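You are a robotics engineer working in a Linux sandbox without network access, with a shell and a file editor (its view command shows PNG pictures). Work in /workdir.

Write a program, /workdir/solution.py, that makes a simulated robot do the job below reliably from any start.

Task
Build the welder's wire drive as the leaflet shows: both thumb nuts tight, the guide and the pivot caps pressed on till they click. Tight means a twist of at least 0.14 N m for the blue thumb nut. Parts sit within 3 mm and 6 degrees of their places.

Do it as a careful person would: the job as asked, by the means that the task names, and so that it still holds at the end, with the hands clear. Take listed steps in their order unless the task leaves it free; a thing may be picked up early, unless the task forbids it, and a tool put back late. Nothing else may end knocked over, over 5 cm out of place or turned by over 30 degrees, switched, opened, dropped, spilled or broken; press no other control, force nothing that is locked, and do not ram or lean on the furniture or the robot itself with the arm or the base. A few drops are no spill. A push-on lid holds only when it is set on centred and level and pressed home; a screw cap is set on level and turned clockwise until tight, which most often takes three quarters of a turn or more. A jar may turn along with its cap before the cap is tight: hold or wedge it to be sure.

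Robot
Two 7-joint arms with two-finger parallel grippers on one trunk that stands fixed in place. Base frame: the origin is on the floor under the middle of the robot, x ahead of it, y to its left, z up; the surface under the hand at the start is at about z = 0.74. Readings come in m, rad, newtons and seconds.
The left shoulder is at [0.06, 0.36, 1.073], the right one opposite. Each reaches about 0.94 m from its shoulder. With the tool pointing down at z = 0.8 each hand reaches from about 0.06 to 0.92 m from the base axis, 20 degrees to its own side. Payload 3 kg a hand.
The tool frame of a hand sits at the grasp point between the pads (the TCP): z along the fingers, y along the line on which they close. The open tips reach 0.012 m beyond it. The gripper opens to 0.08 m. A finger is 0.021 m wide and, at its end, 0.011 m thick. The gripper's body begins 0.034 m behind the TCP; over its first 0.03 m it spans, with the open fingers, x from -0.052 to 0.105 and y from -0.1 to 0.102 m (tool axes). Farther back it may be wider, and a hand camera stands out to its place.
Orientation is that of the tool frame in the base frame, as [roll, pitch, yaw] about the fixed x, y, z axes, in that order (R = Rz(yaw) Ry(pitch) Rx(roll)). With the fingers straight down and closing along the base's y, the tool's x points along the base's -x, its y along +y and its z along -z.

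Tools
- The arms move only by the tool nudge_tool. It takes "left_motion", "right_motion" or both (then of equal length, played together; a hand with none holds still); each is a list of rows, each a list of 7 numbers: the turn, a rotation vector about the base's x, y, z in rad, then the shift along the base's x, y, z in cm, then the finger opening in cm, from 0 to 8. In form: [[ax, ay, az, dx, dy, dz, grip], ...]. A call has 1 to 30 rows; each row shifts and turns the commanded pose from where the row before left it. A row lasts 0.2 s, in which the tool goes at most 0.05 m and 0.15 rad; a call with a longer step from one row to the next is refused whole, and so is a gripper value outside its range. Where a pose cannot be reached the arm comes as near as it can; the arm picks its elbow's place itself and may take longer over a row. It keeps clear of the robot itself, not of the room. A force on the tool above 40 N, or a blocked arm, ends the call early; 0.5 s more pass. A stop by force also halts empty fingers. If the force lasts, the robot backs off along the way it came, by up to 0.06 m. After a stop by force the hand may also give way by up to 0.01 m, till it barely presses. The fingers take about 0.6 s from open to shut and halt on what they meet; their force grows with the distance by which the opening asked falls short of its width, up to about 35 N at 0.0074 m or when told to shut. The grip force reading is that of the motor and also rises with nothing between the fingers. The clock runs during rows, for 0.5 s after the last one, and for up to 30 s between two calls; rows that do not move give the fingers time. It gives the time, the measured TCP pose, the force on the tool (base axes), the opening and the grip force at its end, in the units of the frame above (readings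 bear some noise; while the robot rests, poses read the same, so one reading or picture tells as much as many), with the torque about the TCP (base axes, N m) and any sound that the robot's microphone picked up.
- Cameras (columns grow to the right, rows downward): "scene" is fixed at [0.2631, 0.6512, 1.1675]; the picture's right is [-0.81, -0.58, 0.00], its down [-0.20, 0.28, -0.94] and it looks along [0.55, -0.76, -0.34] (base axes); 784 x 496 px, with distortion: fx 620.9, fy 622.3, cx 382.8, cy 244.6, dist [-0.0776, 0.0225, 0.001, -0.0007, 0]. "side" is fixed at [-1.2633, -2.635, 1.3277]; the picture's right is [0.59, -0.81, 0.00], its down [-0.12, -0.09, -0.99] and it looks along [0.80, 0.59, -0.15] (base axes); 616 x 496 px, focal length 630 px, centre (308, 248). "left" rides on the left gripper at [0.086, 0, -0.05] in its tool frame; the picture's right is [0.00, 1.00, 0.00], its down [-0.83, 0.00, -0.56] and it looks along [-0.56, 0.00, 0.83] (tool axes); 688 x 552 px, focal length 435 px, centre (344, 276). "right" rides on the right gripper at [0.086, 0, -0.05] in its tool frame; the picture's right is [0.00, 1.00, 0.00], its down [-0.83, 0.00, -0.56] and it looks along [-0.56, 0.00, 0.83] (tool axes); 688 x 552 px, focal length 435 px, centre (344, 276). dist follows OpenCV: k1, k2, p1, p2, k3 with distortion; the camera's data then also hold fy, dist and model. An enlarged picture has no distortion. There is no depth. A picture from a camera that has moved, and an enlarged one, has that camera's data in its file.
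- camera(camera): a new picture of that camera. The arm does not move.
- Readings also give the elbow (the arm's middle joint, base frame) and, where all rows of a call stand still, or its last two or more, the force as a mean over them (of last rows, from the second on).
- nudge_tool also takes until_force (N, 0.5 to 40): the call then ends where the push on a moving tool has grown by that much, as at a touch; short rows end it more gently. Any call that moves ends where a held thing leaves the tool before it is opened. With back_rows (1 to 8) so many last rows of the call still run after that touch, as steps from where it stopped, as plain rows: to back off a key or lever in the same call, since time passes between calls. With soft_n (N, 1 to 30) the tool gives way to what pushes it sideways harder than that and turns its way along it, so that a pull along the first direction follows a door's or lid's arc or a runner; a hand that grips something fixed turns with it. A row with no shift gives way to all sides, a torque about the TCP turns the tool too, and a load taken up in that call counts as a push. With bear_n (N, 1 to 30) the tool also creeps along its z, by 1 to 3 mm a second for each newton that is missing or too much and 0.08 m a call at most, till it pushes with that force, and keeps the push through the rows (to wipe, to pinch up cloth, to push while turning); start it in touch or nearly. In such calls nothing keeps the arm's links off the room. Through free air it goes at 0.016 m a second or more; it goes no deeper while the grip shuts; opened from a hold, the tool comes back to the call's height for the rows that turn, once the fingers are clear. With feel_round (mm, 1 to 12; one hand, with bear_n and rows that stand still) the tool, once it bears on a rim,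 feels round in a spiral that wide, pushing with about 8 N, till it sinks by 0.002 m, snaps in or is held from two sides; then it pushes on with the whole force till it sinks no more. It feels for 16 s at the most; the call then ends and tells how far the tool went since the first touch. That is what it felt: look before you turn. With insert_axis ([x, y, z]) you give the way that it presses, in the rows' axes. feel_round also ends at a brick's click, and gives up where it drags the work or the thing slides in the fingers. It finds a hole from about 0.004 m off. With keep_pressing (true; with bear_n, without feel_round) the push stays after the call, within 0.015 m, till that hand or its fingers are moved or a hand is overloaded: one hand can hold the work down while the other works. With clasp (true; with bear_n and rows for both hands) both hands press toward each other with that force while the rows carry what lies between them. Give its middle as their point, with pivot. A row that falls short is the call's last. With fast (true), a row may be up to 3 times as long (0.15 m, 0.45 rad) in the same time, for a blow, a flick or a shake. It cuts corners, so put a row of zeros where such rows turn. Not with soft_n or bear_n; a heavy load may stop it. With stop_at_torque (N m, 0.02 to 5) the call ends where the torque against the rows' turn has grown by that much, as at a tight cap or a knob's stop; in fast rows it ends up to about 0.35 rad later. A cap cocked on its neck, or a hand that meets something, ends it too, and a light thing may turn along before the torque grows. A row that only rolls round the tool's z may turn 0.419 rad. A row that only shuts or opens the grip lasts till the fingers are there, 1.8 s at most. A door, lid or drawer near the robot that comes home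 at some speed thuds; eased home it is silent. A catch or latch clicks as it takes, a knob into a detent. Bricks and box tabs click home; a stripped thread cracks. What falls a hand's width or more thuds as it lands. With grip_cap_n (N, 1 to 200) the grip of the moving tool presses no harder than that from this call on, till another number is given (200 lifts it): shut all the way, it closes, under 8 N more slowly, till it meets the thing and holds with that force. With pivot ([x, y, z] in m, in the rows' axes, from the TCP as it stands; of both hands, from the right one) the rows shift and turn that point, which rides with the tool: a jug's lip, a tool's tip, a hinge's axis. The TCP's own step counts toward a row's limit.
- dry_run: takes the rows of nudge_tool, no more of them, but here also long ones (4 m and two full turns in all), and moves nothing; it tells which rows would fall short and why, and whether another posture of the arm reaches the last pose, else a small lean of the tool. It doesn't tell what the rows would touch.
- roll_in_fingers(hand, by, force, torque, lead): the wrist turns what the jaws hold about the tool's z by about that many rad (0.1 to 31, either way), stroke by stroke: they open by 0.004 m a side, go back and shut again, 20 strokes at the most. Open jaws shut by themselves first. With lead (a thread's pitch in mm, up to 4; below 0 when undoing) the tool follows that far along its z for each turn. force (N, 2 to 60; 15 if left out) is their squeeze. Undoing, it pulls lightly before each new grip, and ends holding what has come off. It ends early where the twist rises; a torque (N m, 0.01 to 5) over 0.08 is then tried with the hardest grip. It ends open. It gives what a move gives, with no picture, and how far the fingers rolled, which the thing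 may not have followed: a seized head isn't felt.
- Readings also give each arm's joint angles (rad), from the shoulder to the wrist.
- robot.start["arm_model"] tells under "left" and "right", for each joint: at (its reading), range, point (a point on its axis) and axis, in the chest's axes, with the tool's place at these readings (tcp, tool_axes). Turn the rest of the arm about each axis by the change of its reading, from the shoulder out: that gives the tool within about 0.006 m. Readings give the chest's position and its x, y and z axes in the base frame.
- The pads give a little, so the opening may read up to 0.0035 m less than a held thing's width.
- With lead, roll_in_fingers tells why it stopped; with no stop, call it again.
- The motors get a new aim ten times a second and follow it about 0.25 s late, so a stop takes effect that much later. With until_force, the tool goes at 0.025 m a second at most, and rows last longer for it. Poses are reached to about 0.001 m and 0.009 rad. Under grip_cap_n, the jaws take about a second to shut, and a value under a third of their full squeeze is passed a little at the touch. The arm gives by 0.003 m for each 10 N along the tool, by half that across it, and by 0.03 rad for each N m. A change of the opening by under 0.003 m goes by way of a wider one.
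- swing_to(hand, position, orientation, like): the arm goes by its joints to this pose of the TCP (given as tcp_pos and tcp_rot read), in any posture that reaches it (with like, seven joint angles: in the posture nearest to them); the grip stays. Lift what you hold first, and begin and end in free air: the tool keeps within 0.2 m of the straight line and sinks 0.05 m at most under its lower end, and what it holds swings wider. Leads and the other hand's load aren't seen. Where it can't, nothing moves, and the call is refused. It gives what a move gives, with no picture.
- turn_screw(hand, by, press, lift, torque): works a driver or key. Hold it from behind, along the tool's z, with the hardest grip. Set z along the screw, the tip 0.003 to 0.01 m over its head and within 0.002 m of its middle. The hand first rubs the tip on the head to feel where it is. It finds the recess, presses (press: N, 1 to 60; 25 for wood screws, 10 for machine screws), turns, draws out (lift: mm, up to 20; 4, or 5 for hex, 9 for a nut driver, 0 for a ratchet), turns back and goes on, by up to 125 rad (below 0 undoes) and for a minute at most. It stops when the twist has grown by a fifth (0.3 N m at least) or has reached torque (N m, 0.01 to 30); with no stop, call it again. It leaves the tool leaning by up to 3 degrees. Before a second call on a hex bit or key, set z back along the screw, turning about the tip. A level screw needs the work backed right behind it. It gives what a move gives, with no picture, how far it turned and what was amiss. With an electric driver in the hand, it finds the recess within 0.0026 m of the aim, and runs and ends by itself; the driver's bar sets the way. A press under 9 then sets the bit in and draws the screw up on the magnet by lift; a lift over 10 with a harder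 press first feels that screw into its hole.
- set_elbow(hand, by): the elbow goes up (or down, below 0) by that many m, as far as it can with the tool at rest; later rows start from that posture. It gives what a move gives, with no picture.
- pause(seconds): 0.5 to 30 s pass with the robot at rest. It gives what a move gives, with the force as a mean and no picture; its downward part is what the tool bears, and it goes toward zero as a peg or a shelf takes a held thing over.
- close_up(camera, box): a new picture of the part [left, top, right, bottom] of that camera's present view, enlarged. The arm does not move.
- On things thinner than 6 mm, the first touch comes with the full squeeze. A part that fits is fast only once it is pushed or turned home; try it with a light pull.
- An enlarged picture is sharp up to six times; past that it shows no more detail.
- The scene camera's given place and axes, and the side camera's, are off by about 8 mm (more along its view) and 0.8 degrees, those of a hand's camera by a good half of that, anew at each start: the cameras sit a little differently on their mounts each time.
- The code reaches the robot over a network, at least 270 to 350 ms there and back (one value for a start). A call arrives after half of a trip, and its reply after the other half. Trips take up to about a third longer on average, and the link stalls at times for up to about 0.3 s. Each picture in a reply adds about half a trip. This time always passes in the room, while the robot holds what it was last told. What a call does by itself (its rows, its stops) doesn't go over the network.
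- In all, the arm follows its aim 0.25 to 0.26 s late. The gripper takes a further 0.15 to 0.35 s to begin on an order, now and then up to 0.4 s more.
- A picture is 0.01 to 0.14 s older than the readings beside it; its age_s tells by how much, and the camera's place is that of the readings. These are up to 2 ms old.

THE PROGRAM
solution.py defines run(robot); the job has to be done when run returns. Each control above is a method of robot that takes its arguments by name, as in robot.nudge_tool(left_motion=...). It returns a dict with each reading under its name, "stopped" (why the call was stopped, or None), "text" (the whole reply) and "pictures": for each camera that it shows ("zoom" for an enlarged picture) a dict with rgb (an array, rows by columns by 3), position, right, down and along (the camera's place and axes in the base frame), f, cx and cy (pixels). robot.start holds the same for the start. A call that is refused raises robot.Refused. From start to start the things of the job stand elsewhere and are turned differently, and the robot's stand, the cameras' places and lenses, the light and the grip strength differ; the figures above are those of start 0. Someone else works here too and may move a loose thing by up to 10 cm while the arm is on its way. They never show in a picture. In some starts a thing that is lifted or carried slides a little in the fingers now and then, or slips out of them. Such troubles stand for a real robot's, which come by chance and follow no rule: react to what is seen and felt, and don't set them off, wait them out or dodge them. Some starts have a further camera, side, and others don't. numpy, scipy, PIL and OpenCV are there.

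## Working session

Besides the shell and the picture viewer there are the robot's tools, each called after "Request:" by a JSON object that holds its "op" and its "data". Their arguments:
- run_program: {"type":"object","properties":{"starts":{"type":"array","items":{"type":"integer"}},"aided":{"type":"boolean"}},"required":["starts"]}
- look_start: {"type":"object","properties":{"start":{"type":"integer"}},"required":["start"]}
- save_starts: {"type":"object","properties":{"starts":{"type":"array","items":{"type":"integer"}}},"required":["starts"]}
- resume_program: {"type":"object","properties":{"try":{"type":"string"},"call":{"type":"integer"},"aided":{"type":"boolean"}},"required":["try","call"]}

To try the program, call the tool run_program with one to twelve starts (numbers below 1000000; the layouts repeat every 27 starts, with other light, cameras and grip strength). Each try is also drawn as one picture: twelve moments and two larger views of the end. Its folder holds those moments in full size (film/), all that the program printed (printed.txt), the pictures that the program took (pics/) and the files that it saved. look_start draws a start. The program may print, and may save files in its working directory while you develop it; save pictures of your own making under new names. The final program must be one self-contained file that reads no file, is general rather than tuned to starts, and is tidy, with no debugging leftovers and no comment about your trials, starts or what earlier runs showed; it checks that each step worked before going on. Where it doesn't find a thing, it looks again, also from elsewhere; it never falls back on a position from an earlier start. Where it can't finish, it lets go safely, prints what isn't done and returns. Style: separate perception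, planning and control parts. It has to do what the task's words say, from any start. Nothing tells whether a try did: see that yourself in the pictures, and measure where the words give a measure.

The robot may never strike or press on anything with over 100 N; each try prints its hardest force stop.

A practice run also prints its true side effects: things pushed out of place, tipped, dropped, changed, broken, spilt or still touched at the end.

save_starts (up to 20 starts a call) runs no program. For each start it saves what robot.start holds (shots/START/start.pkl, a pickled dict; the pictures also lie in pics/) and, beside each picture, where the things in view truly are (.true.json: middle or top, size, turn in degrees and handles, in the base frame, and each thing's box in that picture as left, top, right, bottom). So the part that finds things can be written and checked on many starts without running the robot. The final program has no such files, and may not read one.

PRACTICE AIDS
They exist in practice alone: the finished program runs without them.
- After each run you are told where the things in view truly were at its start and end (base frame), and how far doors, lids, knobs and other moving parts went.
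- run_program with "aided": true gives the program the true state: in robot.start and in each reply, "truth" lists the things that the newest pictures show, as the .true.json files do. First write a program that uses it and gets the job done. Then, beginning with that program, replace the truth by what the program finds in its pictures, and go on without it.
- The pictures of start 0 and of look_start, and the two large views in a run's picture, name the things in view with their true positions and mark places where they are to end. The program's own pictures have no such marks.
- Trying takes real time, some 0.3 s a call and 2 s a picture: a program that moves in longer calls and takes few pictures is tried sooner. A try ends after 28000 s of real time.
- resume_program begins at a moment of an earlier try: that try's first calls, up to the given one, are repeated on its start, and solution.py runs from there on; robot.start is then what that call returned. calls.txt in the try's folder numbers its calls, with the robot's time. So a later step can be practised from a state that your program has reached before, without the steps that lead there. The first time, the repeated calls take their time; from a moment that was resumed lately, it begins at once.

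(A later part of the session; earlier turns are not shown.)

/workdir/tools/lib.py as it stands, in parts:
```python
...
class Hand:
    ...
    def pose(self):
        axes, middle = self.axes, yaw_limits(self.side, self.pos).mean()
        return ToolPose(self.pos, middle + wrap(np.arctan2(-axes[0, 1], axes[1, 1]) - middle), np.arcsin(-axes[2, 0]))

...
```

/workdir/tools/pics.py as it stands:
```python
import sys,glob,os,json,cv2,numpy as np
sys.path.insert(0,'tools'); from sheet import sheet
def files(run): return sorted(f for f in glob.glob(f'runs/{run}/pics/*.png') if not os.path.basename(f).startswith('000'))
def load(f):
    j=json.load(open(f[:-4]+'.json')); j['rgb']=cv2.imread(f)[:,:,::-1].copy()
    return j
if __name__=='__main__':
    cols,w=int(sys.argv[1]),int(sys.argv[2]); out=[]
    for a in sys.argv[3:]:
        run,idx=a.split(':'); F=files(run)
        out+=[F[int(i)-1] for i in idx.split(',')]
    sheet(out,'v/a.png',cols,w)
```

Request:
{"op": "run_program", "data": {"starts": [9,108,113,126]}}

```text
start 9: the program ran to its end; ended at 1410 s after 370 calls; force stops 1, the hardest at 40 N; side effects: none; picture: runs/013_start9/film.png
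truly, at the start (base frame, m): drive plate middle [0.654, 0.286, 0.787], turned -78.0 degrees; brass pinion middle [0.608, 0.005, 0.77], turned -53.0 degrees; black roll gear middle [0.6, 0.092, 0.768], turned -102.0 degrees; silver feed roll middle [0.624, -0.095, 0.766], turned -87.0 degrees; red pressure arm middle [0.797, 0.081, 0.773], turned -87.0 degrees; black roll gear middle [0.699, 0.084, 0.768], turned -87.0 degrees; silver feed roll middle [0.684, -0.101, 0.766], turned 10.0 degrees; red pressure arm middle [0.799, -0.067, 0.773], turned 96.0 degrees; blue thumb nut middle [0.694, 0.024, 0.77], turned 10.0 degrees; yellow pivot cap middle [0.724, -0.036, 0.767], turned -170.0 degrees; blue thumb nut middle [0.782, 0.005, 0.77], turned -38.0 degrees; yellow pivot cap middle [0.757, -0.098, 0.767], turned -87.0 degrees; white wire guide middle [0.735, 0.035, 0.774], turned -63.0 degrees; drive parts board middle [0.709, -0.001, 0.75], turned -87.0 degrees
truly, at the end (base frame, m): drive plate middle [0.642, 0.29, 0.787], turned -73.0 degrees; brass pinion middle [0.608, 0.005, 0.77], turned -53.0 degrees; black roll gear middle [0.598, 0.308, 0.794], turned -106.0 degrees; silver feed roll middle [0.624, -0.095, 0.766], turned -87.0 degrees; red pressure arm middle [0.797, 0.081, 0.773], turned -87.0 degrees; black roll gear middle [0.543, 0.313, 0.794], turned -138.0 degrees; silver feed roll middle [0.684, -0.101, 0.766], turned 10.0 degrees; red pressure arm middle [0.799, -0.067, 0.773], turned 96.0 degrees; blue thumb nut middle [0.694, 0.024, 0.77], turned 10.0 degrees; yellow pivot cap middle [0.724, -0.036, 0.767], turned -170.0 degrees; blue thumb nut middle [0.782, 0.005, 0.77], turned -38.0 degrees; yellow pivot cap middle [0.757, -0.098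, 0.767], turned -87.0 degrees; white wire guide middle [0.735, 0.035, 0.774], turned -63.0 degrees
Stopped: no hand can take a black roll gear
Not done: black roll gear at (30, -8) mm on the plate
Not done: brass pinion at (0, -32) mm on the plate
Not done: white wire guide at (0, 11) mm on the plate
Not done: silver feed roll at (-30, -8) mm on the plate
Not done: silver feed roll at (30, -8) mm on the plate
Not done: blue thumb nut at (-30, -8) mm on the plate
Not done: blue thumb nut at (30, -8) mm on the plate
Not done: red pressure arm at (-75, 24) mm on the plate
Not done: red pressure arm at (75, 24) mm on the plate
Not done: yellow pivot cap at (-75, 24) mm on the plate
Not done: yellow pivot cap at (75, 24) mm on the plate

start 108: the program ran to its end; ended at 992 s after 403 calls; force stops 0; side effects: none; picture: runs/013_start108/film.png
truly, at the start (base frame, m): drive plate middle [0.759, 0.191, 0.787], turned 15.0 degrees; brass pinion middle [0.714, -0.11, 0.77], turned 173.0 degrees; black roll gear middle [0.768, -0.007, 0.768], turned 96.0 degrees; silver feed roll middle [0.69, -0.179, 0.766], turned -110.0 degrees; red pressure arm middle [0.906, -0.103, 0.773], turned 160.0 degrees; black roll gear middle [0.848, -0.035, 0.768], turned 145.0 degrees; silver feed roll middle [0.756, -0.202, 0.766], turned -110.0 degrees; red pressure arm middle [0.88, -0.187, 0.773], turned -110.0 degrees; blue thumb nut middle [0.753, -0.072, 0.77], turned -114.0 degrees; yellow pivot cap middle [0.791, -0.17, 0.767], turned 147.0 degrees; blue thumb nut middle [0.83, -0.138, 0.77], turned -110.0 degrees; yellow pivot cap middle [0.839, -0.235, 0.767], turned -74.0 degrees; white wire guide middle [0.803, -0.088, 0.774], turned 19.0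 degrees; drive parts board middle [0.805, -0.124, 0.75], turned -110.0 degrees
truly, at the end (base frame, m): drive plate middle [0.759, 0.192, 0.787], turned 15.0 degrees; brass pinion middle [0.775, 0.133, 0.796], turned -177.0 degrees; black roll gear middle [0.74, 0.148, 0.794], turned 16.0 degrees; silver feed roll middle [0.74, 0.148, 0.808], turned -80.0 degrees; red pressure arm middle [0.809, 0.201, 0.815], turned -165.0 degrees; black roll gear middle [0.798, 0.164, 0.794], turned 52.0 degrees; silver feed roll middle [0.798, 0.164, 0.808], turned -110.0 degrees; red pressure arm middle [0.711, 0.174, 0.815], turned 18.0 degrees; blue thumb nut middle [0.74, 0.148, 0.824], turned -137.0 degrees; yellow pivot cap middle [0.688, 0.167, 0.833], turned 148.0 degrees; blue thumb nut middle [0.798, 0.164, 0.824], turned 160.0 degrees; yellow pivot cap middle [0.833, 0.207, 0.833], turned -72.0 degrees; white wire guide middle [0.764, 0.174, 0.806], turned 16.0 degrees

start 113: the program ran to its end; ended at 865 s after 340 calls; force stops 0; side effects: none; picture: runs/013_start113/film.png
truly, at the start (base frame, m): drive plate middle [0.709, 0.244, 0.787], turned -88.0 degrees; brass pinion middle [0.649, -0.067, 0.77], turned 103.0 degrees; black roll gear middle [0.706, 0.039, 0.768], turned -119.0 degrees; silver feed roll middle [0.618, -0.112, 0.766], turned -119.0 degrees; red pressure arm middle [0.857, -0.054, 0.773], turned -119.0 degrees; black roll gear middle [0.776, 0.001, 0.768], turned -119.0 degrees; silver feed roll middle [0.679, -0.146, 0.766], turned -119.0 degrees; red pressure arm middle [0.804, -0.15, 0.773], turned -119.0 degrees; blue thumb nut middle [0.683, -0.015, 0.77], turned -70.0 degrees; yellow pivot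 cap middle [0.752, -0.142, 0.767], turned -119.0 degrees; blue thumb nut middle [0.712, -0.108, 0.77], turned -141.0 degrees; yellow pivot cap middle [0.716, -0.061, 0.767], turned 48.0 degrees; white wire guide middle [0.835, -0.003, 0.774], turned 2.0 degrees; drive parts board middle [0.74, -0.076, 0.75], turned -119.0 degrees
truly, at the end (base frame, m): drive plate middle [0.708, 0.243, 0.787], turned -88.0 degrees; brass pinion middle [0.647, 0.241, 0.796], turned 103.0 degrees; black roll gear middle [0.67, 0.272, 0.794], turned -108.0 degrees; silver feed roll middle [0.67, 0.272, 0.808], turned -119.0 degrees; red pressure arm middle [0.705, 0.192, 0.815], turned 90.0 degrees; black roll gear middle [0.671, 0.212, 0.794], turned -119.0 degrees; silver feed roll middle [0.672, 0.212, 0.808], turned -119.0 degrees; red pressure arm middle [0.701, 0.294, 0.815], turned -88.0 degrees; blue thumb nut middle [0.67, 0.272, 0.824], turned -161.0 degrees; yellow pivot cap middle [0.705, 0.168, 0.833], turned -121.0 degrees; blue thumb nut middle [0.672, 0.212, 0.824], turned -162.0 degrees; yellow pivot cap middle [0.7, 0.318, 0.833], turned 47.0 degrees; white wire guide middle [0.689, 0.242, 0.806], turned -88.0 degrees

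start 126: the program ran to its end; ended at 362 s after 160 calls; force stops 0; side effects: none; picture: runs/013_start126/film.png
truly, at the start (base frame, m): drive plate middle [0.728, 0.133, 0.787], turned 176.0 degrees; brass pinion middle [0.646, -0.154, 0.77], turned -83.0 degrees; black roll gear middle [0.64, -0.064, 0.768], turned -83.0 degrees; silver feed roll middle [0.648, -0.217, 0.766], turned -79.0 degrees; red pressure arm middle [0.829, -0.078, 0.773], turned 92.0 degrees; black roll gear middle [0.72, -0.054, 0.768], turned -83.0 degrees; silver feed roll middle [0.721, -0.243, 0.766], turned 142.0 degrees; red pressure arm middle [0.83, -0.161, 0.773], turned -83.0 degrees; blue thumb nut middle [0.718, -0.164, 0.77], turned -105.0 degrees; yellow pivot cap middle [0.691, -0.113, 0.767], turned -19.0 degrees; blue thumb nut middle [0.763, -0.14, 0.77], turned -83.0 degrees; yellow pivot cap middle [0.788, -0.233, 0.767], turned -83.0 degrees; white wire guide middle [0.731, -0.102, 0.774], turned -13.0 degrees; drive leaflet middle [1.026, 0.067, 0.873], turned -87.0 degrees; drive parts board middle [0.735, -0.138, 0.75], turned -83.0 degrees
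truly, at the end (base frame, m): drive plate middle [0.728, 0.133, 0.787], turned 176.0 degrees; brass pinion middle [0.732, 0.194, 0.796], turned -84.0 degrees; black roll gear middle [0.761, 0.168, 0.794], turned -84.0 degrees; silver feed roll middle [0.701, 0.172, 0.808], turned -67.0 degrees; red pressure arm middle [0.829, -0.078, 0.773], turned 92.0 degrees; black roll gear middle [0.701, 0.172, 0.794], turned -53.0 degrees; silver feed roll middle [0.761, 0.168, 0.808], turned 140.0 degrees; red pressure arm middle [0.83, -0.161, 0.773], turned -83.0 degrees; blue thumb nut middle [0.718, -0.164, 0.77], turned -105.0 degrees; yellow pivot cap middle [0.691, -0.113, 0.767], turned -19.0 degrees; blue thumb nut middle [0.763, -0.14, 0.77], turned -83.0 degrees; yellow pivot cap middle [0.788, -0.233, 0.767], turned -83.0 degrees; white wire guide middle [0.73, 0.151, 0.806], turned -4.0 degrees; drive parts board middle [0.735, -0.138, 0.75], turned -83.0 degrees
Stopped: the silver feed roll has turned in the fingers
Not done: silver feed roll at (30, -8) mm on the plate
Not done: blue thumb nut at (-30, -8) mm on the plate
Not done: blue thumb nut at (30, -8) mm on the plate
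Not done: red pressure arm at (-75, 24) mm on the plate
Not done: red pressure arm at (75, 24) mm on the plate
Not done: yellow pivot cap at (-75, 24) mm on the plate
Not done: yellow pivot cap at (75, 24) mm on the plate
```

```bash
cd /workdir; cat > tools/n.sh <<'EOF'
#!/bin/sh
# n.sh run from to
sed -n "$2,$3p" runs/$1/notes.txt | sed 's/; the commanded pose[^{]*{/ {/; s/stopped in row \([0-9]*\) ([a-z]* hand): /STOP\1 /; s/the force on the tool changed by as much as was asked/touch/' | cut -c1-${4:-200}
EOF
chmod +x tools/n.sh; grep -nE "PLAN|SETBACK|SEEN" runs/013_start9/notes.txt | cut -c1-150 | head -30; grep -nE "PLAN|SETBACK|SEEN|slide" runs/013_start126/notes.txt | cut -c1-150 | tail -22
```

```text
130:PLAN gear left cost 0.8 w48 askew 0 seat True lean 4 yaw 80->90 at [700.  83. 775.] to [610. 308. 786.]
151:SETBACK the left hand was stopped on its way: stopped in row 9 (left hand): the held thing left the tool; the commanded pose is now the measured o
159:PLAN gear left cost 0.8 w48 askew 0 seat True lean 4 yaw 70->90 at [601.  91. 775.] to [610. 308. 786.]
225:SETBACK the black roll gear at (-30, -8) mm on the plate won't go down
232:PLAN gear left cost 0.8 w48 askew 0 seat True lean 4 yaw 70->90 at [597.  92. 775.] to [610. 308. 786.]
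245:SETBACK the left hand was stopped on its way: stopped in row 7 (left hand): the held thing left the tool; the commanded pose is now the measured o
250:PLAN gear left cost 0.8 w48 askew 0 seat True lean 4 yaw 70->90 at [600.  91. 775.] to [610. 308. 786.]
313:SETBACK the black roll gear at (-30, -8) mm on the plate won't go down
320:PLAN gear left cost 0.7 w48 askew 0 seat True lean 4 yaw 70->90 at [598.  91. 775.] to [608. 308. 786.]
333:SETBACK the left hand was stopped on its way: stopped in row 7 (left hand): the held thing left the tool; the commanded pose is now the measured o
341:PLAN gear left cost 0.7 w48 askew 0 seat True lean 4 yaw 70->90 at [601.  89. 775.] to [608. 308. 786.]
406:SETBACK the black roll gear at (-30, -8) mm on the plate won't go down
413:PLAN gear left cost 0.7 w48 askew 0 seat True lean 4 yaw 70->90 at [601.  88. 775.] to [606. 308. 786.]
478:SETBACK the black roll gear at (-30, -8) mm on the plate won't go down
485:PLAN gear left cost 0.7 w48 askew 0 seat True lean 0 yaw -90->-90 at [601.  89. 774.] to [604. 307. 786.]
545:SETBACK the black roll gear at (-30, -8) mm on the plate won't go down
552:PLAN gear left cost 0.1 w48 askew 0 seat True lean 0 yaw -90->-90 at [600.  88. 774.] to [601. 308. 786.]
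612:SETBACK the black roll gear at (-30, -8) mm on the plate won't go down
619:PLAN gear left cost 0.1 w48 askew 0 seat True lean 0 yaw -90->-90 at [600.  87. 774.] to [600. 308. 786.]
680:SETBACK the black roll gear at (-30, -8) mm on the plate won't go down
687:PLAN gear left cost 0.1 w48 askew 0 seat True lean 0 yaw -90->-90 at [601.  87. 774.] to [598. 308. 786.]
713:SEEN gear 0.00
714:PLAN gear None
191:PLAN pinion left cost 1.3 w18 askew 0 seat True lean 0 yaw -10->-10 at [ 647. -155.  784.] to [731. 193. 786.]
212:slide 0.00 0.00 0.75
219:SEEN pinion -1.20
220:PLAN guide left cost 1.0 w15 askew 0 seat True lean 8 yaw -11->-4 at [ 731. -103.  789.] to [728. 150. 792.]
237:slide 0.00 0.00 0.71
246:SEEN guide 0.40
247:PLAN roll right cost 0.0 w36 askew 0 seat False lean 0 yaw 30->30 at [ 721. -243.  774.] to [648. -85. 760.]
262:slide 0.00 0.00 0.56
267:PLAN roll left cost 0.0 w36 askew 0 seat True lean 0 yaw -10->-10 at [649. -83. 774.] to [759. 167. 802.]
289:slide 0.00 0.00 0.52
298:SEEN roll 0.00
299:PLAN roll left cost 1.5 w36 askew 0 seat True lean 12 yaw -10->0 at [ 648. -217.  776.] to [699. 171. 802.]
316:slide 0.00 0.00 0.56
323:slide -0.50 8.00 0.47
324:SETBACK the silver feed roll has turned in the fingers
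328:PLAN roll left cost 0.0 w36 askew 0 seat True lean 0 yaw -10->-10 at [700. 171. 821.] to [699. 171. 802.]
332:SETBACK the silver feed roll has moved
333:PLAN roll left cost 0.0 w36 askew 0 seat True lean 0 yaw -20->-10 at [696. 172. 821.] to [699. 171. 802.]
350:slide 0.00 0.00 0.52
357:slide -0.25 8.00 0.46
358:SETBACK the silver feed roll has turned in the fingers
365:PLAN roll None
```

```bash
cd /workdir && tools/n.sh 013_start9 130 185 220; echo; tools/n.sh 013_start126 299 365 220
```

```text
PLAN gear left cost 0.8 w48 askew 0 seat True lean 4 yaw 80->90 at [700.  83. 775.] to [610. 308. 786.]
play r t75.0 p[ 481.1 -410.2  983.2] y0 F[-0.1, 0.3, 0.1] M[0.03, 0.0, 0.0] o80.1 g0.1  {} [ 1.1  -0.25  0.18]
play l t78.7 p[700.4  83.1 881.3] y80 F[0.3, 0.2, -0.4] M[-0.01, 0.02, 0.01] o56.2 g0.0  {} [ 0.52  0.26 -0.53]
pic 11 left
locate gear 0.63 [-2.4  0.8  0. ]
play l t81.2 p[698.3  83.6 809.8] y80 F[1.0, -0.7, -0.1] M[-0.01, 0.01, -0.03] o56.2 g0.2  {} [ 0.63 -0.03 -0.66]
pic 12 left
locate gear 0.57 [0. 0. 0.]
close [0.21 0.21 0.  ] 0.00
play l t84.6 p[698.2  82.8 774.6] y80 F[-0.4, -0.5, 0.7] M[-0.03, 0.0, 0.0] o56.2 g0.0  {'until_force': 5} [ 0.55 -0.79 -0.36]
play l t86.7 p[698.2  82.9 774.8] y80 F[-0.1, -0.1, 0.2] M[0.01, 0.03, -0.02] o46.6 g29.5  {} [ 0.39 -0.45 -0.06]
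pic 13 left
hold [  0.55   0.   -14.94] -79.91
play l t91.7 p[610.  307.3 882.1] y90 F[-0.7, 0.2, -1.2] M[0.04, 0.04, 0.0] o46.6 g30.1  {} [-0.16 -0.27  0.34]
pic 14 left
plate score 0.15 []
play l t96.2 p[ 531.1  292.2 1000.5] y-8 F[0.7, -0.5, -1.3] M[0.01, 0.02, 0.0] o46.6 g29.8  {} [-0.01 -1.33  0.5 ]
pic 15 left
plate score 3 [0, 1, 3]
plate [-0.16 -0.21  0.  ] -0.02
play l t99.5 p[577.  300.2 933.1] y47 F[0.8, -0.4, -1.6] M[-0.02, 0.02, -0.01] o0.0 g22.9 STOP9 the held thing left the tool {} [-33.07  -7.17  51.33]
SETBACK the left hand was stopped on its way: STOP9 the held thing left the tool; the commanded pose is now the measured one
play l t102.2 p[478.6 410.5 983.6] y0 F[0.8, -0.5, -0.2] M[-0.01, -0.01, -0.01] o0.0 g23.1  {} [-1.43  0.52  0.63]
play r t105.7 p[ 649.1  -35.5 1044.4] y29 F[-0.1, 0.3, 0.9] M[0.0, 0.05, -0.02] o80.1 g0.0  {} [ 0.26 -0.57 -0.06]
pic 16 right
stock board [709.  -2. 760.] n=11 missing ['gear'] roll[625. -96. 760.] roll[ 684. -102.  760.] nut[694.  23. 760.] nut[782.   3. 760.] arm[796. 103. 760.] arm[802. -91. 760.] cap[757. -99. 760.] cap[725. -37. 760.] guid
play r t117.8 p[ 613.8   82.  1024. ] y-41 F[0.6, 0.6, 0.0] M[-0.03, 0.0, -0.03] o80.1 g0.1  {} [ 0.6  -0.04  0.29]
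pic 17 right
stock board [708.  -0. 760.] n=12 missing [] roll[625. -96. 760.] roll[ 684. -102.  760.] nut[694.  23. 760.] nut[782.   3. 760.] arm[796. 103. 760.] arm[802. -91. 760.] cap[757. -99. 760.] cap[725. -37. 760.] guide[736.
PLAN gear left cost 0.8 w48 askew 0 seat True lean 4 yaw 70->90 at [601.  91. 775.] to [610. 308. 786.]
play r t122.9 p[ 481.3 -410.3  983.9] y0 F[-0.1, 0.6, 0.2] M[-0.01, 0.0, -0.03] o80.1 g0.2  {} [ 1.29 -0.35  0.93]
play l t126.2 p[600.2  92.3 882.4] y70 F[0.6, -0.1, 0.5] M[-0.02, -0.02, -0.01] o56.2 g0.0  {} [-0.36  1.27  0.63]
pic 18 left
locate gear 0.60 [-2.4  0.8  0. ]
play l t128.7 p[596.4  92.9 810.5] y70 F[0.3, -0.4, 0.3] M[-0.03, 0.01, 0.03] o56.2 g0.0  {} [-1.46  0.55  0.04]
pic 19 left
locate gear 0.57 [ 0.  -0.8  0. ]
close [-0.5  -0.34  0.  ] 0.00
play l t132.0 p[597.8  92.1 774.8] y70 F[0.7, 0.2, 0.6] M[-0.02, 0.02, -0.02] o56.2 g0.0  {'until_force': 5} [-0.06 -0.25 -0.16]
play l t134.0 p[597.8  92.2 774.9] y70 F[0.0, 0.6, 0.0] M[-0.03, 0.0, 0.03] o46.9 g29.7  {} [-0.04 -0.08 -0.02]
pic 20 left
hold [  0.32   0.   -14.84] -69.99
play l t138.7 p[610.2 307.1 882.6] y90 F[0.6, 0.2, -0.9] M[0.03, -0.02, 0.02] o46.9 g30.1  {} [ 0.19 -0.52  0.84]
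pic 21 left
plate score 0.15 []
play l t143.3 p[ 531.2  293.1 1000.3] y-8 F[0.0, 0.1, -1.0] M[-0.03, -0.01, -0.01] o46.9 g29.3  {} [ 0.23 -0.26  0.28]
pic 22 left
plate score 3 [0, 1, 3]
plate [0.23 0.11 0.  ] -0.01
play l t148.0 p[610.7 307.5 882.3] y90 F[-0.1, 1.3, -1.4] M[0.0, -0.03, -0.02] o46.9 g29.9  {} [ 0.43 -0.26  0.5 ]
pic 23 left
slide 0.00 0.00 0.72
play l t154.4 p[610.  307.4 807.8] y90 F[-0.1, -0.1, 0.5] M[-0.02, 0.04, 0.01] o46.9 g29.9 STOP19 touch {'until_force': 6} [-0.24 -0.31 10.12]
height 7.12 off [-0.25 -0.31]
play l t164.4 p[610.4 307.5 806.3] y90 F[0.3, -0.6, 1.0] M[-0.02, -0.04, 0.02] o46.9 g29.3 the left tool went since the first touch: [0.0001, 0.0, -0.0014] STOP5 it sank and bears again, or is held from two sides {'bear_
height 5.62 off [ 0.16 -0.21]

PLAN roll left cost 1.5 w36 askew 0 seat True lean 12 yaw -10->0 at [ 648. -217.  776.] to [699. 171. 802.]
play l t275.6 p[ 646.4 -219.   880.5] y-10 F[-0.5, 0.2, 0.3] M[0.01, 0.0, 0.02] o45.4 g0.1  {} [-1.69 -1.67 -1.12]
pic 48 left
locate roll 0.85 [-3.2  0.   0. ]
play l t278.1 p[ 644.8 -218.4  810.7] y-10 F[0.0, -0.1, -0.4] M[0.0, -0.01, 0.0] o45.4 g0.1  {} [-0.55 -1.04 -0.93]
pic 49 left
locate roll 0.80 [0. 0. 0.]
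close [-0.15  0.03  0.  ] 0.00
play l t281.4 p[ 645.6 -217.4  775.6] y-10 F[0.1, -0.1, 0.5] M[0.03, 0.03, 0.02] o45.4 g0.0  {'until_force': 5} [ 0.29 -0.05 -0.03]
play l t283.1 p[ 645.9 -217.3  775.2] y-10 F[-1.0, -0.5, -0.3] M[0.01, 0.0, 0.03] o34.9 g28.7  {} [ 0.5   0.06 -0.42]
pic 50 left
hold [  0.27  -0.   -15.45] 9.94
play l t289.2 p[700.1 171.9 881.8] y-0 F[0.6, 0.2, -1.2] M[-0.03, -0.01, -0.01] o34.9 g29.0  {} [1.1  0.61 0.15]
pic 51 left
plate score 2 [1, 3]
plate [ 0.12 -0.24  0.  ] -0.01
pic 52 left
slide 0.00 0.00 0.56
play l t295.1 p[700.1 171.1 825.2] y-0 F[-2.0, 1.1, -1.2] M[0.03, 0.01, -0.01] o34.3 g28.9 STOP15 touch {'until_force': 6} [ 0.96 -0.01 11.08]
height 8.08 off [ 0.96 -0.02]
play l t300.8 p[699.3 171.2 821.6] y-0 F[-0.8, -1.1, -0.5] M[0.02, -0.02, 0.02] o34.2 g29.2 the left tool went since the first touch: [-0.0004, 0.0001, -0.0012] STOP5 it sank and bears again, or is held from two sides {'
height 4.48 off [0.16 0.08]
play l t302.3 p[699.4 171.1 821.6] y-0 F[-0.5, -0.2, -0.4] M[0.01, -0.06, 0.01] o34.2 g28.9 STOP3 touch {'until_force': 6} [ 0.1  -0.1   7.48]
pic 53 left
slide -0.50 8.00 0.47
SETBACK the silver feed roll has turned in the fingers
play l t305.1 p[699.8 171.1 822. ] y-0 F[-0.7, -0.9, -1.2] M[-0.01, -0.08, 0.0] o34.2 g29.0 STOP3 touch {'until_force': 10} [  0.1  -0.1 -40. ]
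play l t307.1 p[699.9 171.3 822.1] y-0 F[0.4, 0.7, 0.6] M[0.01, 0.05, 0.01] o45.4 g0.0  {} [0.1 0.2 0.1]
play l t308.9 p[699.7 171.1 881.5] y-0 F[-1.1, 0.0, -0.9] M[0.02, -0.03, 0.03] o45.4 g0.0  {} [-0.2 -0.2 -0.2]
PLAN roll left cost 0.0 w36 askew 0 seat True lean 0 yaw -10->-10 at [700. 171. 821.] to [699. 171. 802.]
play l t310.7 p[698.6 171.  881.9] y-10 F[0.5, -0.3, -0.6] M[0.01, -0.02, 0.02] o45.4 g0.1  {} [-1.47 -0.1   0.2 ]
pic 54 left
locate roll 0.66 [-4.8  0.8  0. ]
SETBACK the silver feed roll has moved
PLAN roll left cost 0.0 w36 askew 0 seat True lean 0 yaw -20->-10 at [696. 172. 821.] to [699. 171. 802.]
play l t312.9 p[696.2 171.5 881.4] y-20 F[-0.3, 0.6, -0.8] M[0.0, 0.03, 0.0] o45.4 g0.1  {} [ 0.39 -0.36 -0.3 ]
pic 55 left
locate roll 0.64 [0. 0. 0.]
play l t315.1 p[695.7 171.2 855.4] y-20 F[-0.5, 0.2, -0.7] M[0.0, -0.01, -0.01] o45.4 g0.1  {} [-0.02 -0.49 -1.15]
pic 56 left
locate roll 0.59 [-1.6  0.8  0. ]
close [-2.03 -0.16  0.  ] 0.00
play l t318.4 p[696.2 172.8 821. ] y-20 F[-0.4, 0.7, 0.2] M[0.02, -0.01, 0.0] o45.4 g0.1  {'until_force': 5} [0.48 1.11 0.45]
play l t320.3 p[696.1 172.9 821. ] y-20 F[-1.0, 0.6, -0.1] M[-0.01, 0.02, 0.0] o34.6 g28.9  {} [0.24 0.88 0.31]
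pic 57 left
hold [ -0.31  -0.   -14.22] 19.92
play l t323.1 p[698.8 170.8 882.4] y-10 F[-0.5, 0.4, -0.2] M[-0.03, 0.02, -0.04] o34.6 g29.1  {} [-0.9  -0.21  0.77]
pic 58 left
plate score 2 [1, 2]
plate [-0.22  0.24  0.  ] -0.00
pic 59 left
slide 0.00 0.00 0.52
play l t328.8 p[699.1 171.2 829.2] y-10 F[-0.3, -0.1, -0.5] M[-0.02, 0.01, -0.04] o34.5 g29.3 STOP14 touch {'until_force': 6} [-0.37 -0.03 16.28]
height 13.28 off [-0.37 -0.03]
play l t339.7 p[697.1 171.2 824.6] y-10 F[-0.7, 0.4, 0.1] M[0.01, -0.04, 0.03] o34.2 g28.9 the left tool went since the first touch: [-0.0024, -0.0001, -0.0049] STOP5 it sank and bears again, or is held from two sides {'
height 8.68 off [-2.37 -0.03]
play l t341.1 p[697.1 171.2 824.6] y-10 F[3.7, 1.6, -2.2] M[0.03, -0.11, 0.0] o34.2 g28.9 STOP3 touch {'until_force': 6} [ 0.    0.   11.68]
pic 60 left
slide -0.25 8.00 0.46
SETBACK the silver feed roll has turned in the fingers
play l t345.4 p[697.2 171.8 863.1] y-10 F[0.2, 0.9, -0.7] M[-0.02, -0.01, -0.02] o34.2 g29.0  {'until_force': 10} [ 0.2  0.3 -1.4]
play l t347.2 p[696.3 172.1 879.7] y-20 F[-0.7, 0.4, -1.0] M[0.01, 0.01, -0.02] o34.2 g29.3  {} [-0.14 -0.51 -2.01]
play l t350.8 p[696.4 172.7 831.5] y-20 F[1.8, -2.3, 0.4] M[-0.01, -0.03, 0.02] o34.2 g28.8 STOP14 touch {'until_force': 3} [-0.04  0.09 13.72]
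set down [-0.04  0.09 10.72]
play l t352.5 p[696.1 173.7 831.4] y-20 F[0.3, 0.1, 0.3] M[0.0, 0.01, 0.0] o45.4 g0.0  {} [-0.3  1.  -0.1]
play l t354.3 p[696.7 172.7 881.6] y-20 F[0.4, -0.1, 0.2] M[0.02, -0.01, 0.0] o45.4 g0.0  {} [ 0.6  -1.   -0.11]
PLAN roll None
```

View /workdir/runs/013_start9/film.png

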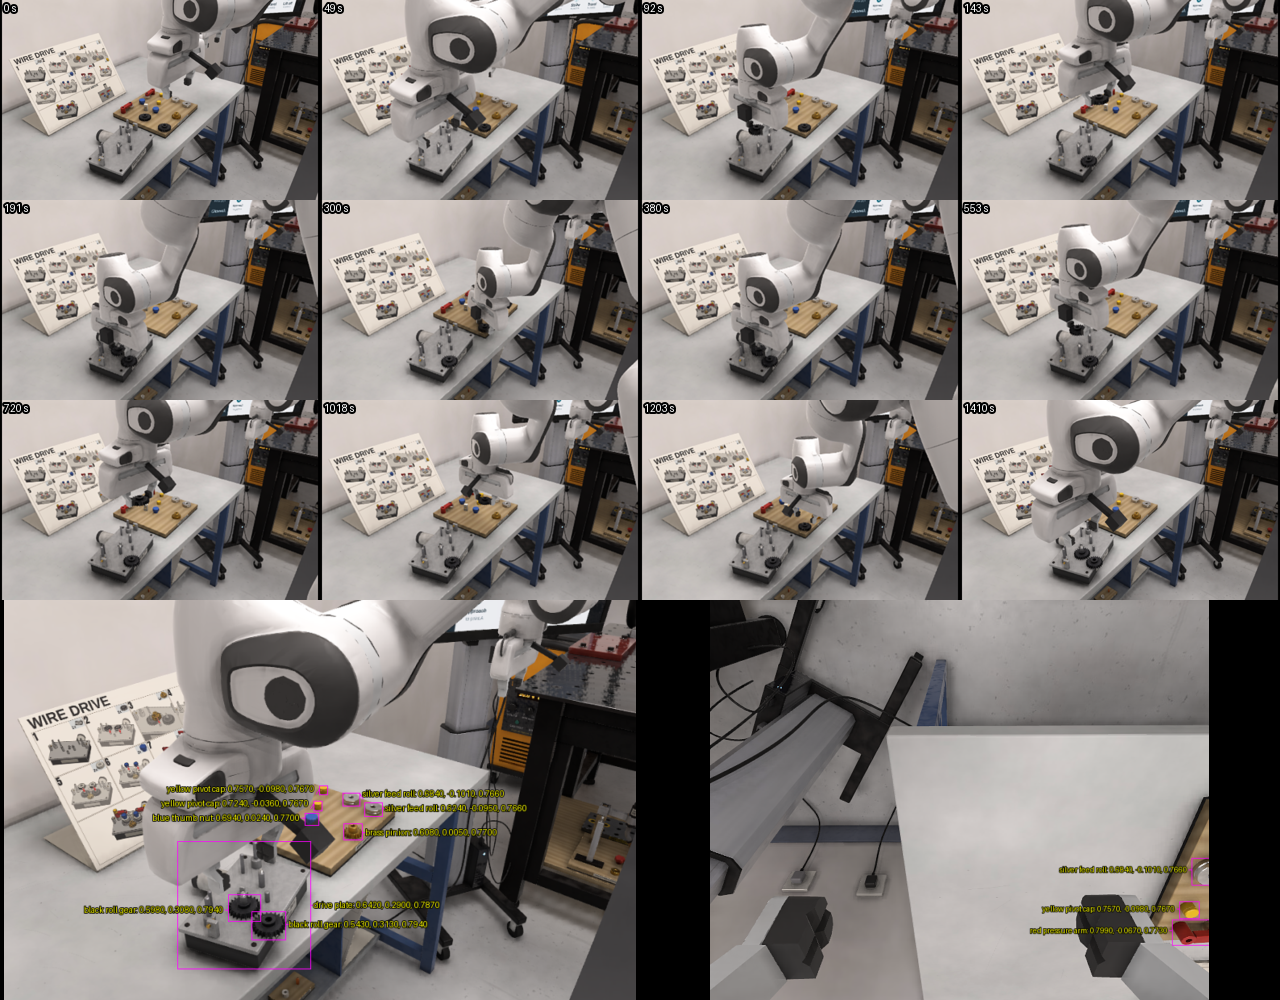

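```bash
cd /workdir && grep -n "^stock" runs/013_start9/notes.txt | sed 's/roll\[[^]]*\]//g; s/nut\[[^]]*\]//g; s/arm\[[^]]*\]//g; s/cap\[[^]]*\]//g' | cut -c1-200 | tail -8;  tools/n.sh 013_start9 238 246 220; tools/n.sh 013_start9 326 334 220; tools/n.sh 013_start9 700 730 220; python3 tools/pics.py 4 400 013_start9:14,17,22,23 013_start126:52,53,54,56,57,59,60,51
```

```text
128:stock board [709.  -2. 760.] n=12 missing []         guide[736.  34. 760.] gear[700.  83. 760.] pinion[609.   4. 760.] gear[601.  92. 760.]
129:stock board [710.  -1. 760.] n=12 missing []         guide[736.  34. 760.] gear[700.  83. 760.] pinion[609.   4. 760.] gear[601.  92. 760.]
155:stock board [709.  -2. 760.] n=11 missing ['gear']         guide[736.  34. 760.] pinion[609.   4. 760.] gear[601.  91. 760.]
158:stock board [708.  -0. 760.] n=12 missing []         guide[736.  34. 760.] pinion[609.   4. 760.] gear[601.  91. 760.] gear[966.  64. 740.]
249:stock board [709.  -2. 760.] n=12 missing []         guide[736.  34. 760.] pinion[608.   4. 760.] gear[600.  91. 760.] gear[961.  52. 740.]
337:stock board [709.  -2. 760.] n=11 missing ['gear']      guide[736.  34. 760.]    gear[601.  89. 760.] pinion[608.   4. 760.]
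340:stock board [708.  -0. 760.] n=12 missing []      guide[736.  34. 760.]    gear[601.  89. 760.] pinion[608.   4. 760.] gear[963.  64. 740.]
locate gear 0.55 [0. 0. 0.]
close [-0.39  0.1   0.  ] 0.00
play l t310.3 p[598.   92.1 774.5] y70 F[-0.2, 0.1, -0.1] M[0.01, -0.01, -0.02] o57.0 g0.0  {'until_force': 5} [ 0.5   0.09 -0.46]
play l t312.2 p[598.   92.2 774.6] y70 F[-0.6, 0.4, 0.3] M[0.04, 0.0, 0.01] o46.9 g29.8  {} [ 0.35  0.16 -0.22]
pic 28 left
hold [  0.31   0.   -14.78] -70.38
play l t315.1 p[597.4  92.9 874. ] y70 F[0.2, 0.1, 1.1] M[-0.05, -0.02, 0.01] o0.0 g23.7 STOP7 the held thing left the tool {} [ -12.9  -214.84   -7.82]
SETBACK the left hand was stopped on its way: STOP7 the held thing left the tool; the commanded pose is now the measured one
play l t318.3 p[479.8 409.6 982. ] y-0 F[-0.2, -0.6, 0.0] M[0.01, 0.01, 0.04] o0.0 g23.0  {} [-0.22 -0.39 -1.02]
locate gear 0.54 [0. 0. 0.]
close [-0.26 -0.39  0.  ] 0.00
play l t499.3 p[598.2  90.6 775. ] y70 F[0.3, 0.2, 0.3] M[0.05, 0.02, 0.0] o56.8 g0.1  {'until_force': 5} [0.96 0.09 0.04]
play l t501.2 p[598.1  90.7 775. ] y70 F[-0.6, 0.2, 0.0] M[0.0, -0.02, 0.02] o46.9 g29.4  {} [0.57 0.16 0.03]
pic 40 left
hold [  0.17   0.   -15.18] -69.93
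play l t504.0 p[597.3  91.1 874.4] y70 F[0.5, -0.1, -0.2] M[-0.01, -0.02, -0.03] o0.0 g23.9 STOP7 the held thing left the tool {} [ -10.96 -216.77   -7.42]
SETBACK the left hand was stopped on its way: STOP7 the held thing left the tool; the commanded pose is now the measured one
play l t507.3 p[479.  409.9 982.4] y0 F[0.0, -0.1, 0.6] M[-0.01, -0.01, -0.01] o0.0 g23.1  {} [-1.04 -0.1  -0.62]
pic 83 left
plate score 2 [0, 2]
plate [-0.93  0.11  0.  ] 0.40
pic 84 left
slide 4.75 0.00 0.62
play l t1381.6 p[596.6 308.1 807.9] y-90 F[-0.5, -0.1, 0.2] M[0.01, 0.06, 0.03] o46.4 g29.7 stops so far: 1, the hardest at 40 N STOP22 touch {'until_force': 6} [-0.16 -0.28  5.75]
height 2.75 off [-0.16 -0.28]
play l t1396.7 p[597.  307.8 806.7] y-90 F[-0.6, 0.8, -0.6] M[0.0, 0.05, -0.01] o46.4 g29.3 the left tool went since the first touch: [0.0004, -0.0004, -0.0012] stops so far: 1, the hardest at 40 N STOP5 it sank and bear
height 1.55 off [ 0.24 -0.58]
play l t1398.4 p[596.9 307.7 806.9] y-90 F[0.1, 0.0, 0.8] M[0.01, 0.02, 0.01] o56.5 g0.2 stops so far: 1, the hardest at 40 N {} [-0.1 -0.1  0.2]
play l t1400.5 p[597.1 307.1 882.5] y-90 F[0.5, -0.8, 0.6] M[0.01, 0.02, -0.01] o56.5 g0.0 stops so far: 1, the hardest at 40 N {} [ 0.2  -0.6   0.67]
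pic 85 left
seat score 0.38
SEEN gear 0.00
PLAN gear None
play l t1408.3 p[479.  409.3 982.5] y-0 F[0.2, -0.9, -0.2] M[-0.02, 0.03, -0.01] o56.5 g0.2 stops so far: 1, the hardest at 40 N {} [-1.03 -0.69 -0.46]
play r t1409.8 p[ 480.2 -409.8  983. ] y-0 F[-0.6, 0.0, -0.4] M[-0.01, 0.0, 0.0] o80.1 g0.0 stops so far: 1, the hardest at 40 N {} [ 0.21  0.17 -0.03]
```

View /workdir/v/a.png

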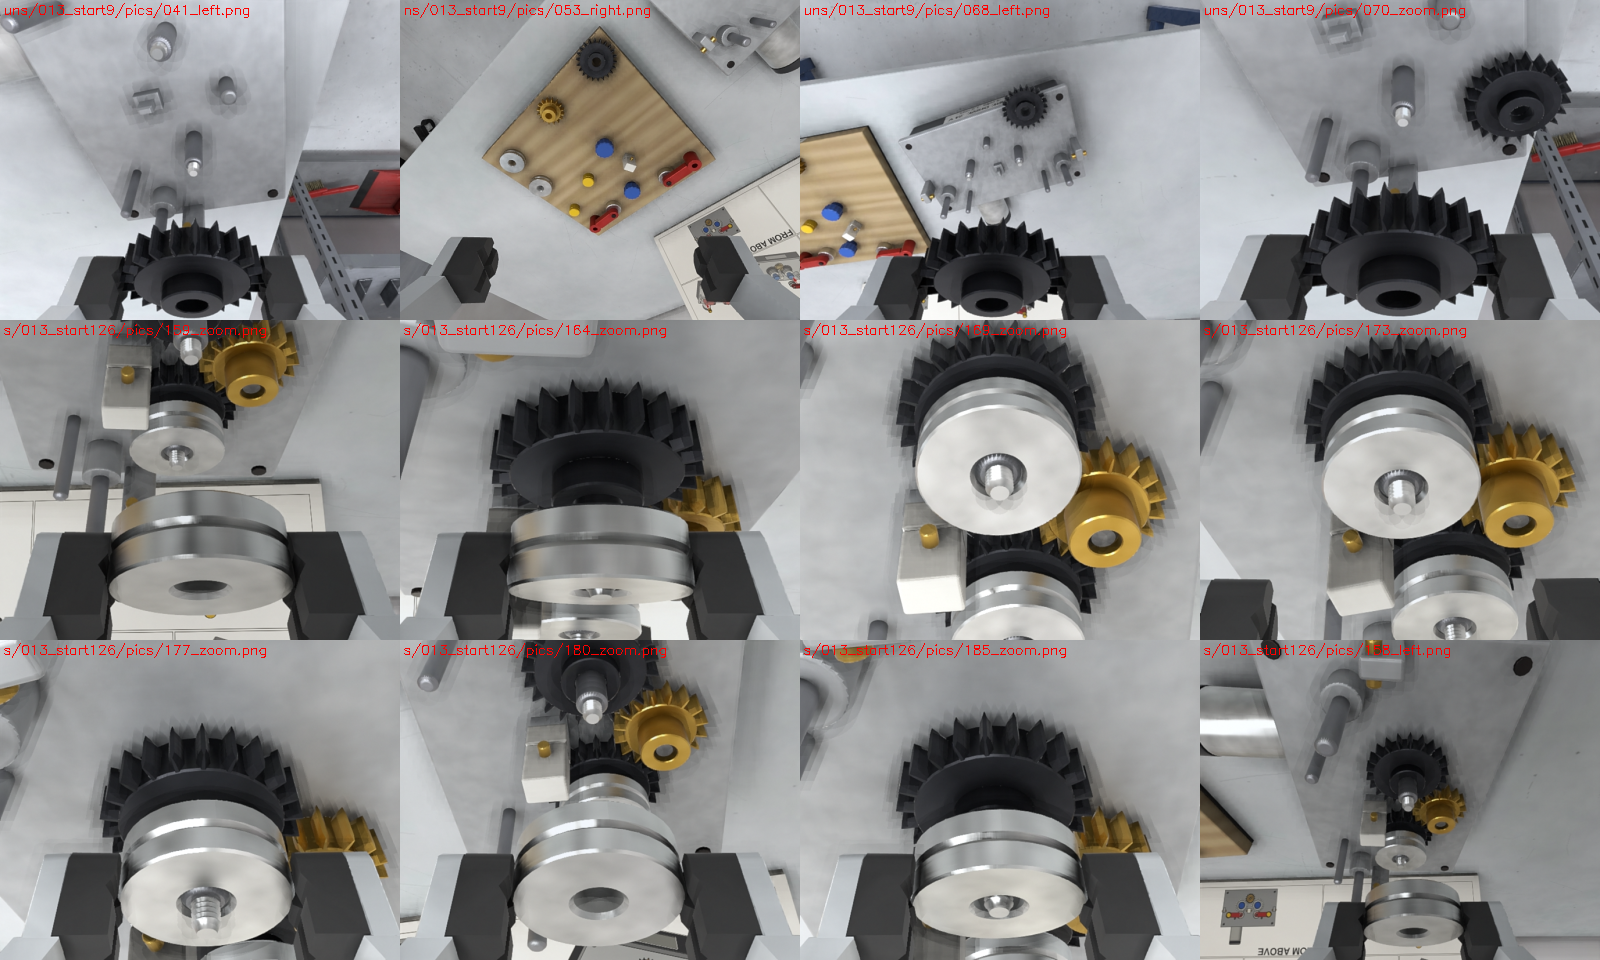

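```bash
cd /workdir && cat > tools/s.sh <<'EOF'
#!/bin/sh
for r in "$@"; do echo "== $r"; awk '/^PLAN/{printf "\n%s %s%s %s:", $2,substr($3,1,1),$12,$6} /^locate/&&p{printf " L%s",$3} /^PLAN/{p=1} /^close|^slide|^height|^pressed|^set down|^SEEN|^SETBACK|^torque|^plate \[|^RIGHT|^DROP/{printf " | %s", $0} /^turned/{t=$2} /^torque/{printf " @%d",t} /heard/{match($0,/heard: [a-z]*/); printf " *%s", substr($0,RSTART+7,RLENGTH-7)}' runs/$r/notes.txt | tr -s ' ' | sed 's/height/h/g; s/\[ /[/g; s/ 0\. *\] 0.00/]/g; s/plate /P/g; s/slide /S/g; s/SEEN [a-z]* /seen /g; s/close /c/g; s/\(\.[0-9]\)[0-9]\([] ]\)/\1\2/g' | cut -c1-${W:-330}; echo; done
EOF
chmod +x tools/s.sh; tools/s.sh 013_start108 013_start113
```

```text
== 013_start108

gear l4 w48: L0.5 L0.5 | c[-0.6 -0.0] | P[-0.2 -0.0 0. ] -0.0 | S0.0 0.0 0.6 | h 25.1 off [0.0 0.0] | h -0.1 off [-0.4 0.2] | seen -0.40
gear r-20 w48: L0.6 L0.6 | c[-0.0 -0.2] | S-0.5 2.0 0.5 | set down [0.4 0.1 0.3 ]
gear l0 w48: L0.4 | SETBACK the black roll gear has moved
gear l0 w48: L0.4 L0.5 | c[-0.3 0.1] | P[0.0 0.0 0. ] 0.0 | S0.0 0.0 0.7 | h 0.0 off [-0.3 0.1] | seen -1.60
pinion l4 w18: L0.7 L0.6 | c[-0.4 0.0] | P[0.3 -0.0 0. ] -0.0 | S0.0 0.0 0.7 | h 16.5 off [0.8 -0.4] | h 8.4 off [0.0 -0.4] | S-0.7 0.0 0.6 | h 8.8 off [0.3 -0.1] | h 7.4 off [0.2 -0.1] | h 1.3 off [0.0 0.1] | seen -1.60
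guide r0 w15: L0.8 L0.7 | c[0.4 0.1 0. ] 0.1 | S0.2 0.0 0.6 | set down [-0.3 0.5 -0.3 ]
guide l0 w15: L0.8 L0.6 | c[-0.0 0.2 0. ] 0.3 | P[-0.2 -0.1 0. ] 0.0 | S0.0 0.0 0.8 *snap | h 0.0 off [-0.2 -0.3] | seen -0.80
roll l12 w36: L0.8 L0.8 | c[-0.5 -0.1] | P[-0.0 0.4 0. ] -0.0 | S0.0 0.0 0.5 | h 10.0 off [0.2 -0.1] | h -0.1 off [-0.4 -0.3] | seen -0.40
roll r0 w36: L0.8 L0.7 | c[0.2 0.3] | S0.0 0.0 0.5 | set down [1.7 -1.5 -0.0]
roll l0 w36: L0.8 L0.8 | c[-0.3 -0.2] | P[0.1 0.0 0. ] -0.0 | S0.0 0.0 0.5 | h -0.1 off [-0.0 -0.5] | seen -0.40
nut l8 w26: L0.7 L0.6 | c[-0.3 -0.1] | P[-0.2 -0.3 0. ] 0.0 | S-0.2 0.0 0.6 | h 5.4 off [-0.0 -0.0] | torque -0.0 @1898 | torque -0.0 @1898 | seen 0.00
nut r-4 w26: L0.7 L0.6 | c[0.0 -0.1] | S-0.2 0.0 0.7 | set down [-0.6 1.2 -0.2]
nut l0 w26: L0.7 | SETBACK the blue thumb nut has moved
nut l0 w26: L0.7 L0.6 | c[0.0 0.0] | P[0.3 1.1 0. ] -0.5 | S0.0 0.0 0.7 | h 5.6 off [-0.1 -0.3] | torque 0.0 @1897 | torque -0.0 @1897 | seen 0.80
arm r-16 w63: L0.7 L0.7 | c[0.0 -0.1 0. ] -0.0 | S-0.2 0.0 0.8 | set down [0.3 0.0 0.1 ]
arm l0 w20: L0.8 L0.7 | c[0.0 0.0 0. ] 0.5 | P[-0.2 -1. 0. ] 0.5 | S0.0 0.0 0.7 | h 0.4 off [-0.5 -1.3] | seen -0.80
arm r-32 w15: L0.8 L0.7 | c[0.0 -0.1 0. ] 0.0 | S0.0 0.0 0.7 | set down [-0.4 1.0 0.1]
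arm l0 w20: L0.8 | SETBACK the red pressure arm has moved
arm l0 w20: L0.8 L0.8 | c[0.2 0.0 0. ] -0.0 | P[-0.0 -0.3 0. ] 0.0 | S0.0 0.0 0.8 | h 0.2 off [-0.0 0.4] | seen -1.20
cap r0 w18: L0.8 L0.7 | c[0.2 0.2] | S0.0 0.0 0.9 | set down [0.7 0.2 -0.6 ]
cap l0 w18: L0.8 L0.7 | c[0.2 0.] | P[-0.0 0.3 0. ] 0.0 | S0.0 0.0 0.8 | h 6.3 off [0.2 -0.2] *snap | pressed -0.1 | seen 0.40
cap r0 w18: L0.8 L0.7 | c[0.3 -0.3] | S-0.2 -2.0 0.8 | set down [0.3 -0.5 -1.2 ]
cap l0 w18: L0.8 L0.7 | c[-0.0 0.2] | P[0.1 0.1 0. ] 0.0 | S0.0 -2.0 0.8 | h 0.4 off [-0.1 0.0] *snap | pressed -0.8 | seen 0.00

== 013_start113

gear l4 w48: L0.6 L0.5 | c[-0.4 -0.0] | P[-0.3 -0.2 0. ] -0.0 | S0.0 0.0 0.7 | h 26.2 off [0.8 -0.8] | h -0.4 off [-0.2 -0.4] | seen -1.20
gear l4 w48: L0.6 L0.5 | c[0.0 -0.0] | P[0.0 0.2 0. ] -0.0 | S0.0 0.0 0.7 | h 0.4 off [0.3 0.4 ] | seen -0.80
pinion l0 w18: L0.7 L0.6 | c[0.2 0.1] | P[0.3 -0.1] | S0.0 0.0 0.7 | h 0.1 off [0.7 0.0] | seen -0.80
guide r-24 w15: L0.8 L0.7 | c[0.2 0.1 0. ] -1.0 | S0.2 -2.0 0.5 | set down [-0.8 1.0 -0.8]
guide l0 w15: L0.8 L0.6 | c[0.1 -0.0 0. ] 0.1 | P[-0.0 0.0 0. ] 0.0 | S0.0 0.0 0.7 | h 6.5 off [0.0 -0.6] *snap | h -0.4 off [-0.3 -0.2] | seen 0.00
roll l0 w36: L0.9 L0.8 | c[-0.2 -0.0] | P[0.1 -0.1 0. ] -0.0 | S-0.2 0.0 0.5 | h -0.4 off [0.1 -0.0] | seen 0.00
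roll l4 w36: L0.8 L0.8 | c[-0.6 -0.1] | P[-0.1 0.2 0. ] 0.0 | S0.0 0.0 0.5 | h 0.0 off [-0.4 0.3] | seen -0.40
nut l0 w26: L0.7 L0.7 | c[-0.1 -0.1] | P[0.8 0.4 0. ] 0.6 | S0.0 0.0 0.7 | h 5.2 off [-0.9 -0.0] | torque -0.0 @1897 | torque -0.1 @1897 | seen -0.40
nut l4 w26: L0.7 L0.6 | c[0.4 0.1] | P[-0.9 -0.3 0. ] -0.6 | S0.0 0.0 0.7 | h 5.8 off [0.5 -0.4] | torque -0.0 @1899 | torque -0.1 @1899 | seen -0.40
arm r0 w20: L0.8 L0.7 | c[0.1 0.1 0. ] -0.0 | S0.0 0.0 0.7 | set down [-0.2 -0.5 -0.1]
arm l0 w20: L0.7 L0.7 | c[-0.1 0.1 0. ] -0.0 | P[-0.9 -0.4 0. ] -0.5 | S0.0 0.0 0.8 | h 0.2 off [0.0 0.1] | seen 0.00
arm r-40 w63: L0.8 L0.8 | c[-0.1 0.0 0. ] -0.1 | S0.7 0.0 0.6 | set down [0.8 0.4 0.6]
arm l0 w20: L0.7 L0.7 | c[0.1 0.0 0. ] -0.5 | P[-0.1 0.0 0. ] -0.0 | S0.0 0.0 0.7 | h -0.1 off [0.1 -0.3] | seen 0.00
cap l0 w18: L0.8 L0.7 | c[-0.1 -0.0] | P[-0.1 -0.0 0. ] 0.0 | S1.5 0.0 0.9 | h 1.0 off [0.2 -0.2] *snap | pressed -0.6 | seen 0.40
cap r0 w18: L0.8 L0.8 | c[-0.0 -0.1] | S0.0 0.0 0.8 | set down [0.0 0.9 -0.6 ]
cap l0 w18: L0.8 L0.7 | c[0.2 -0.0] | P[0.1 -0.0 0. ] -0.0 | S0.0 0.0 0.9 | h 0.8 off [0.1 -0.1] *snap | pressed -0.2 | seen 0.40
```

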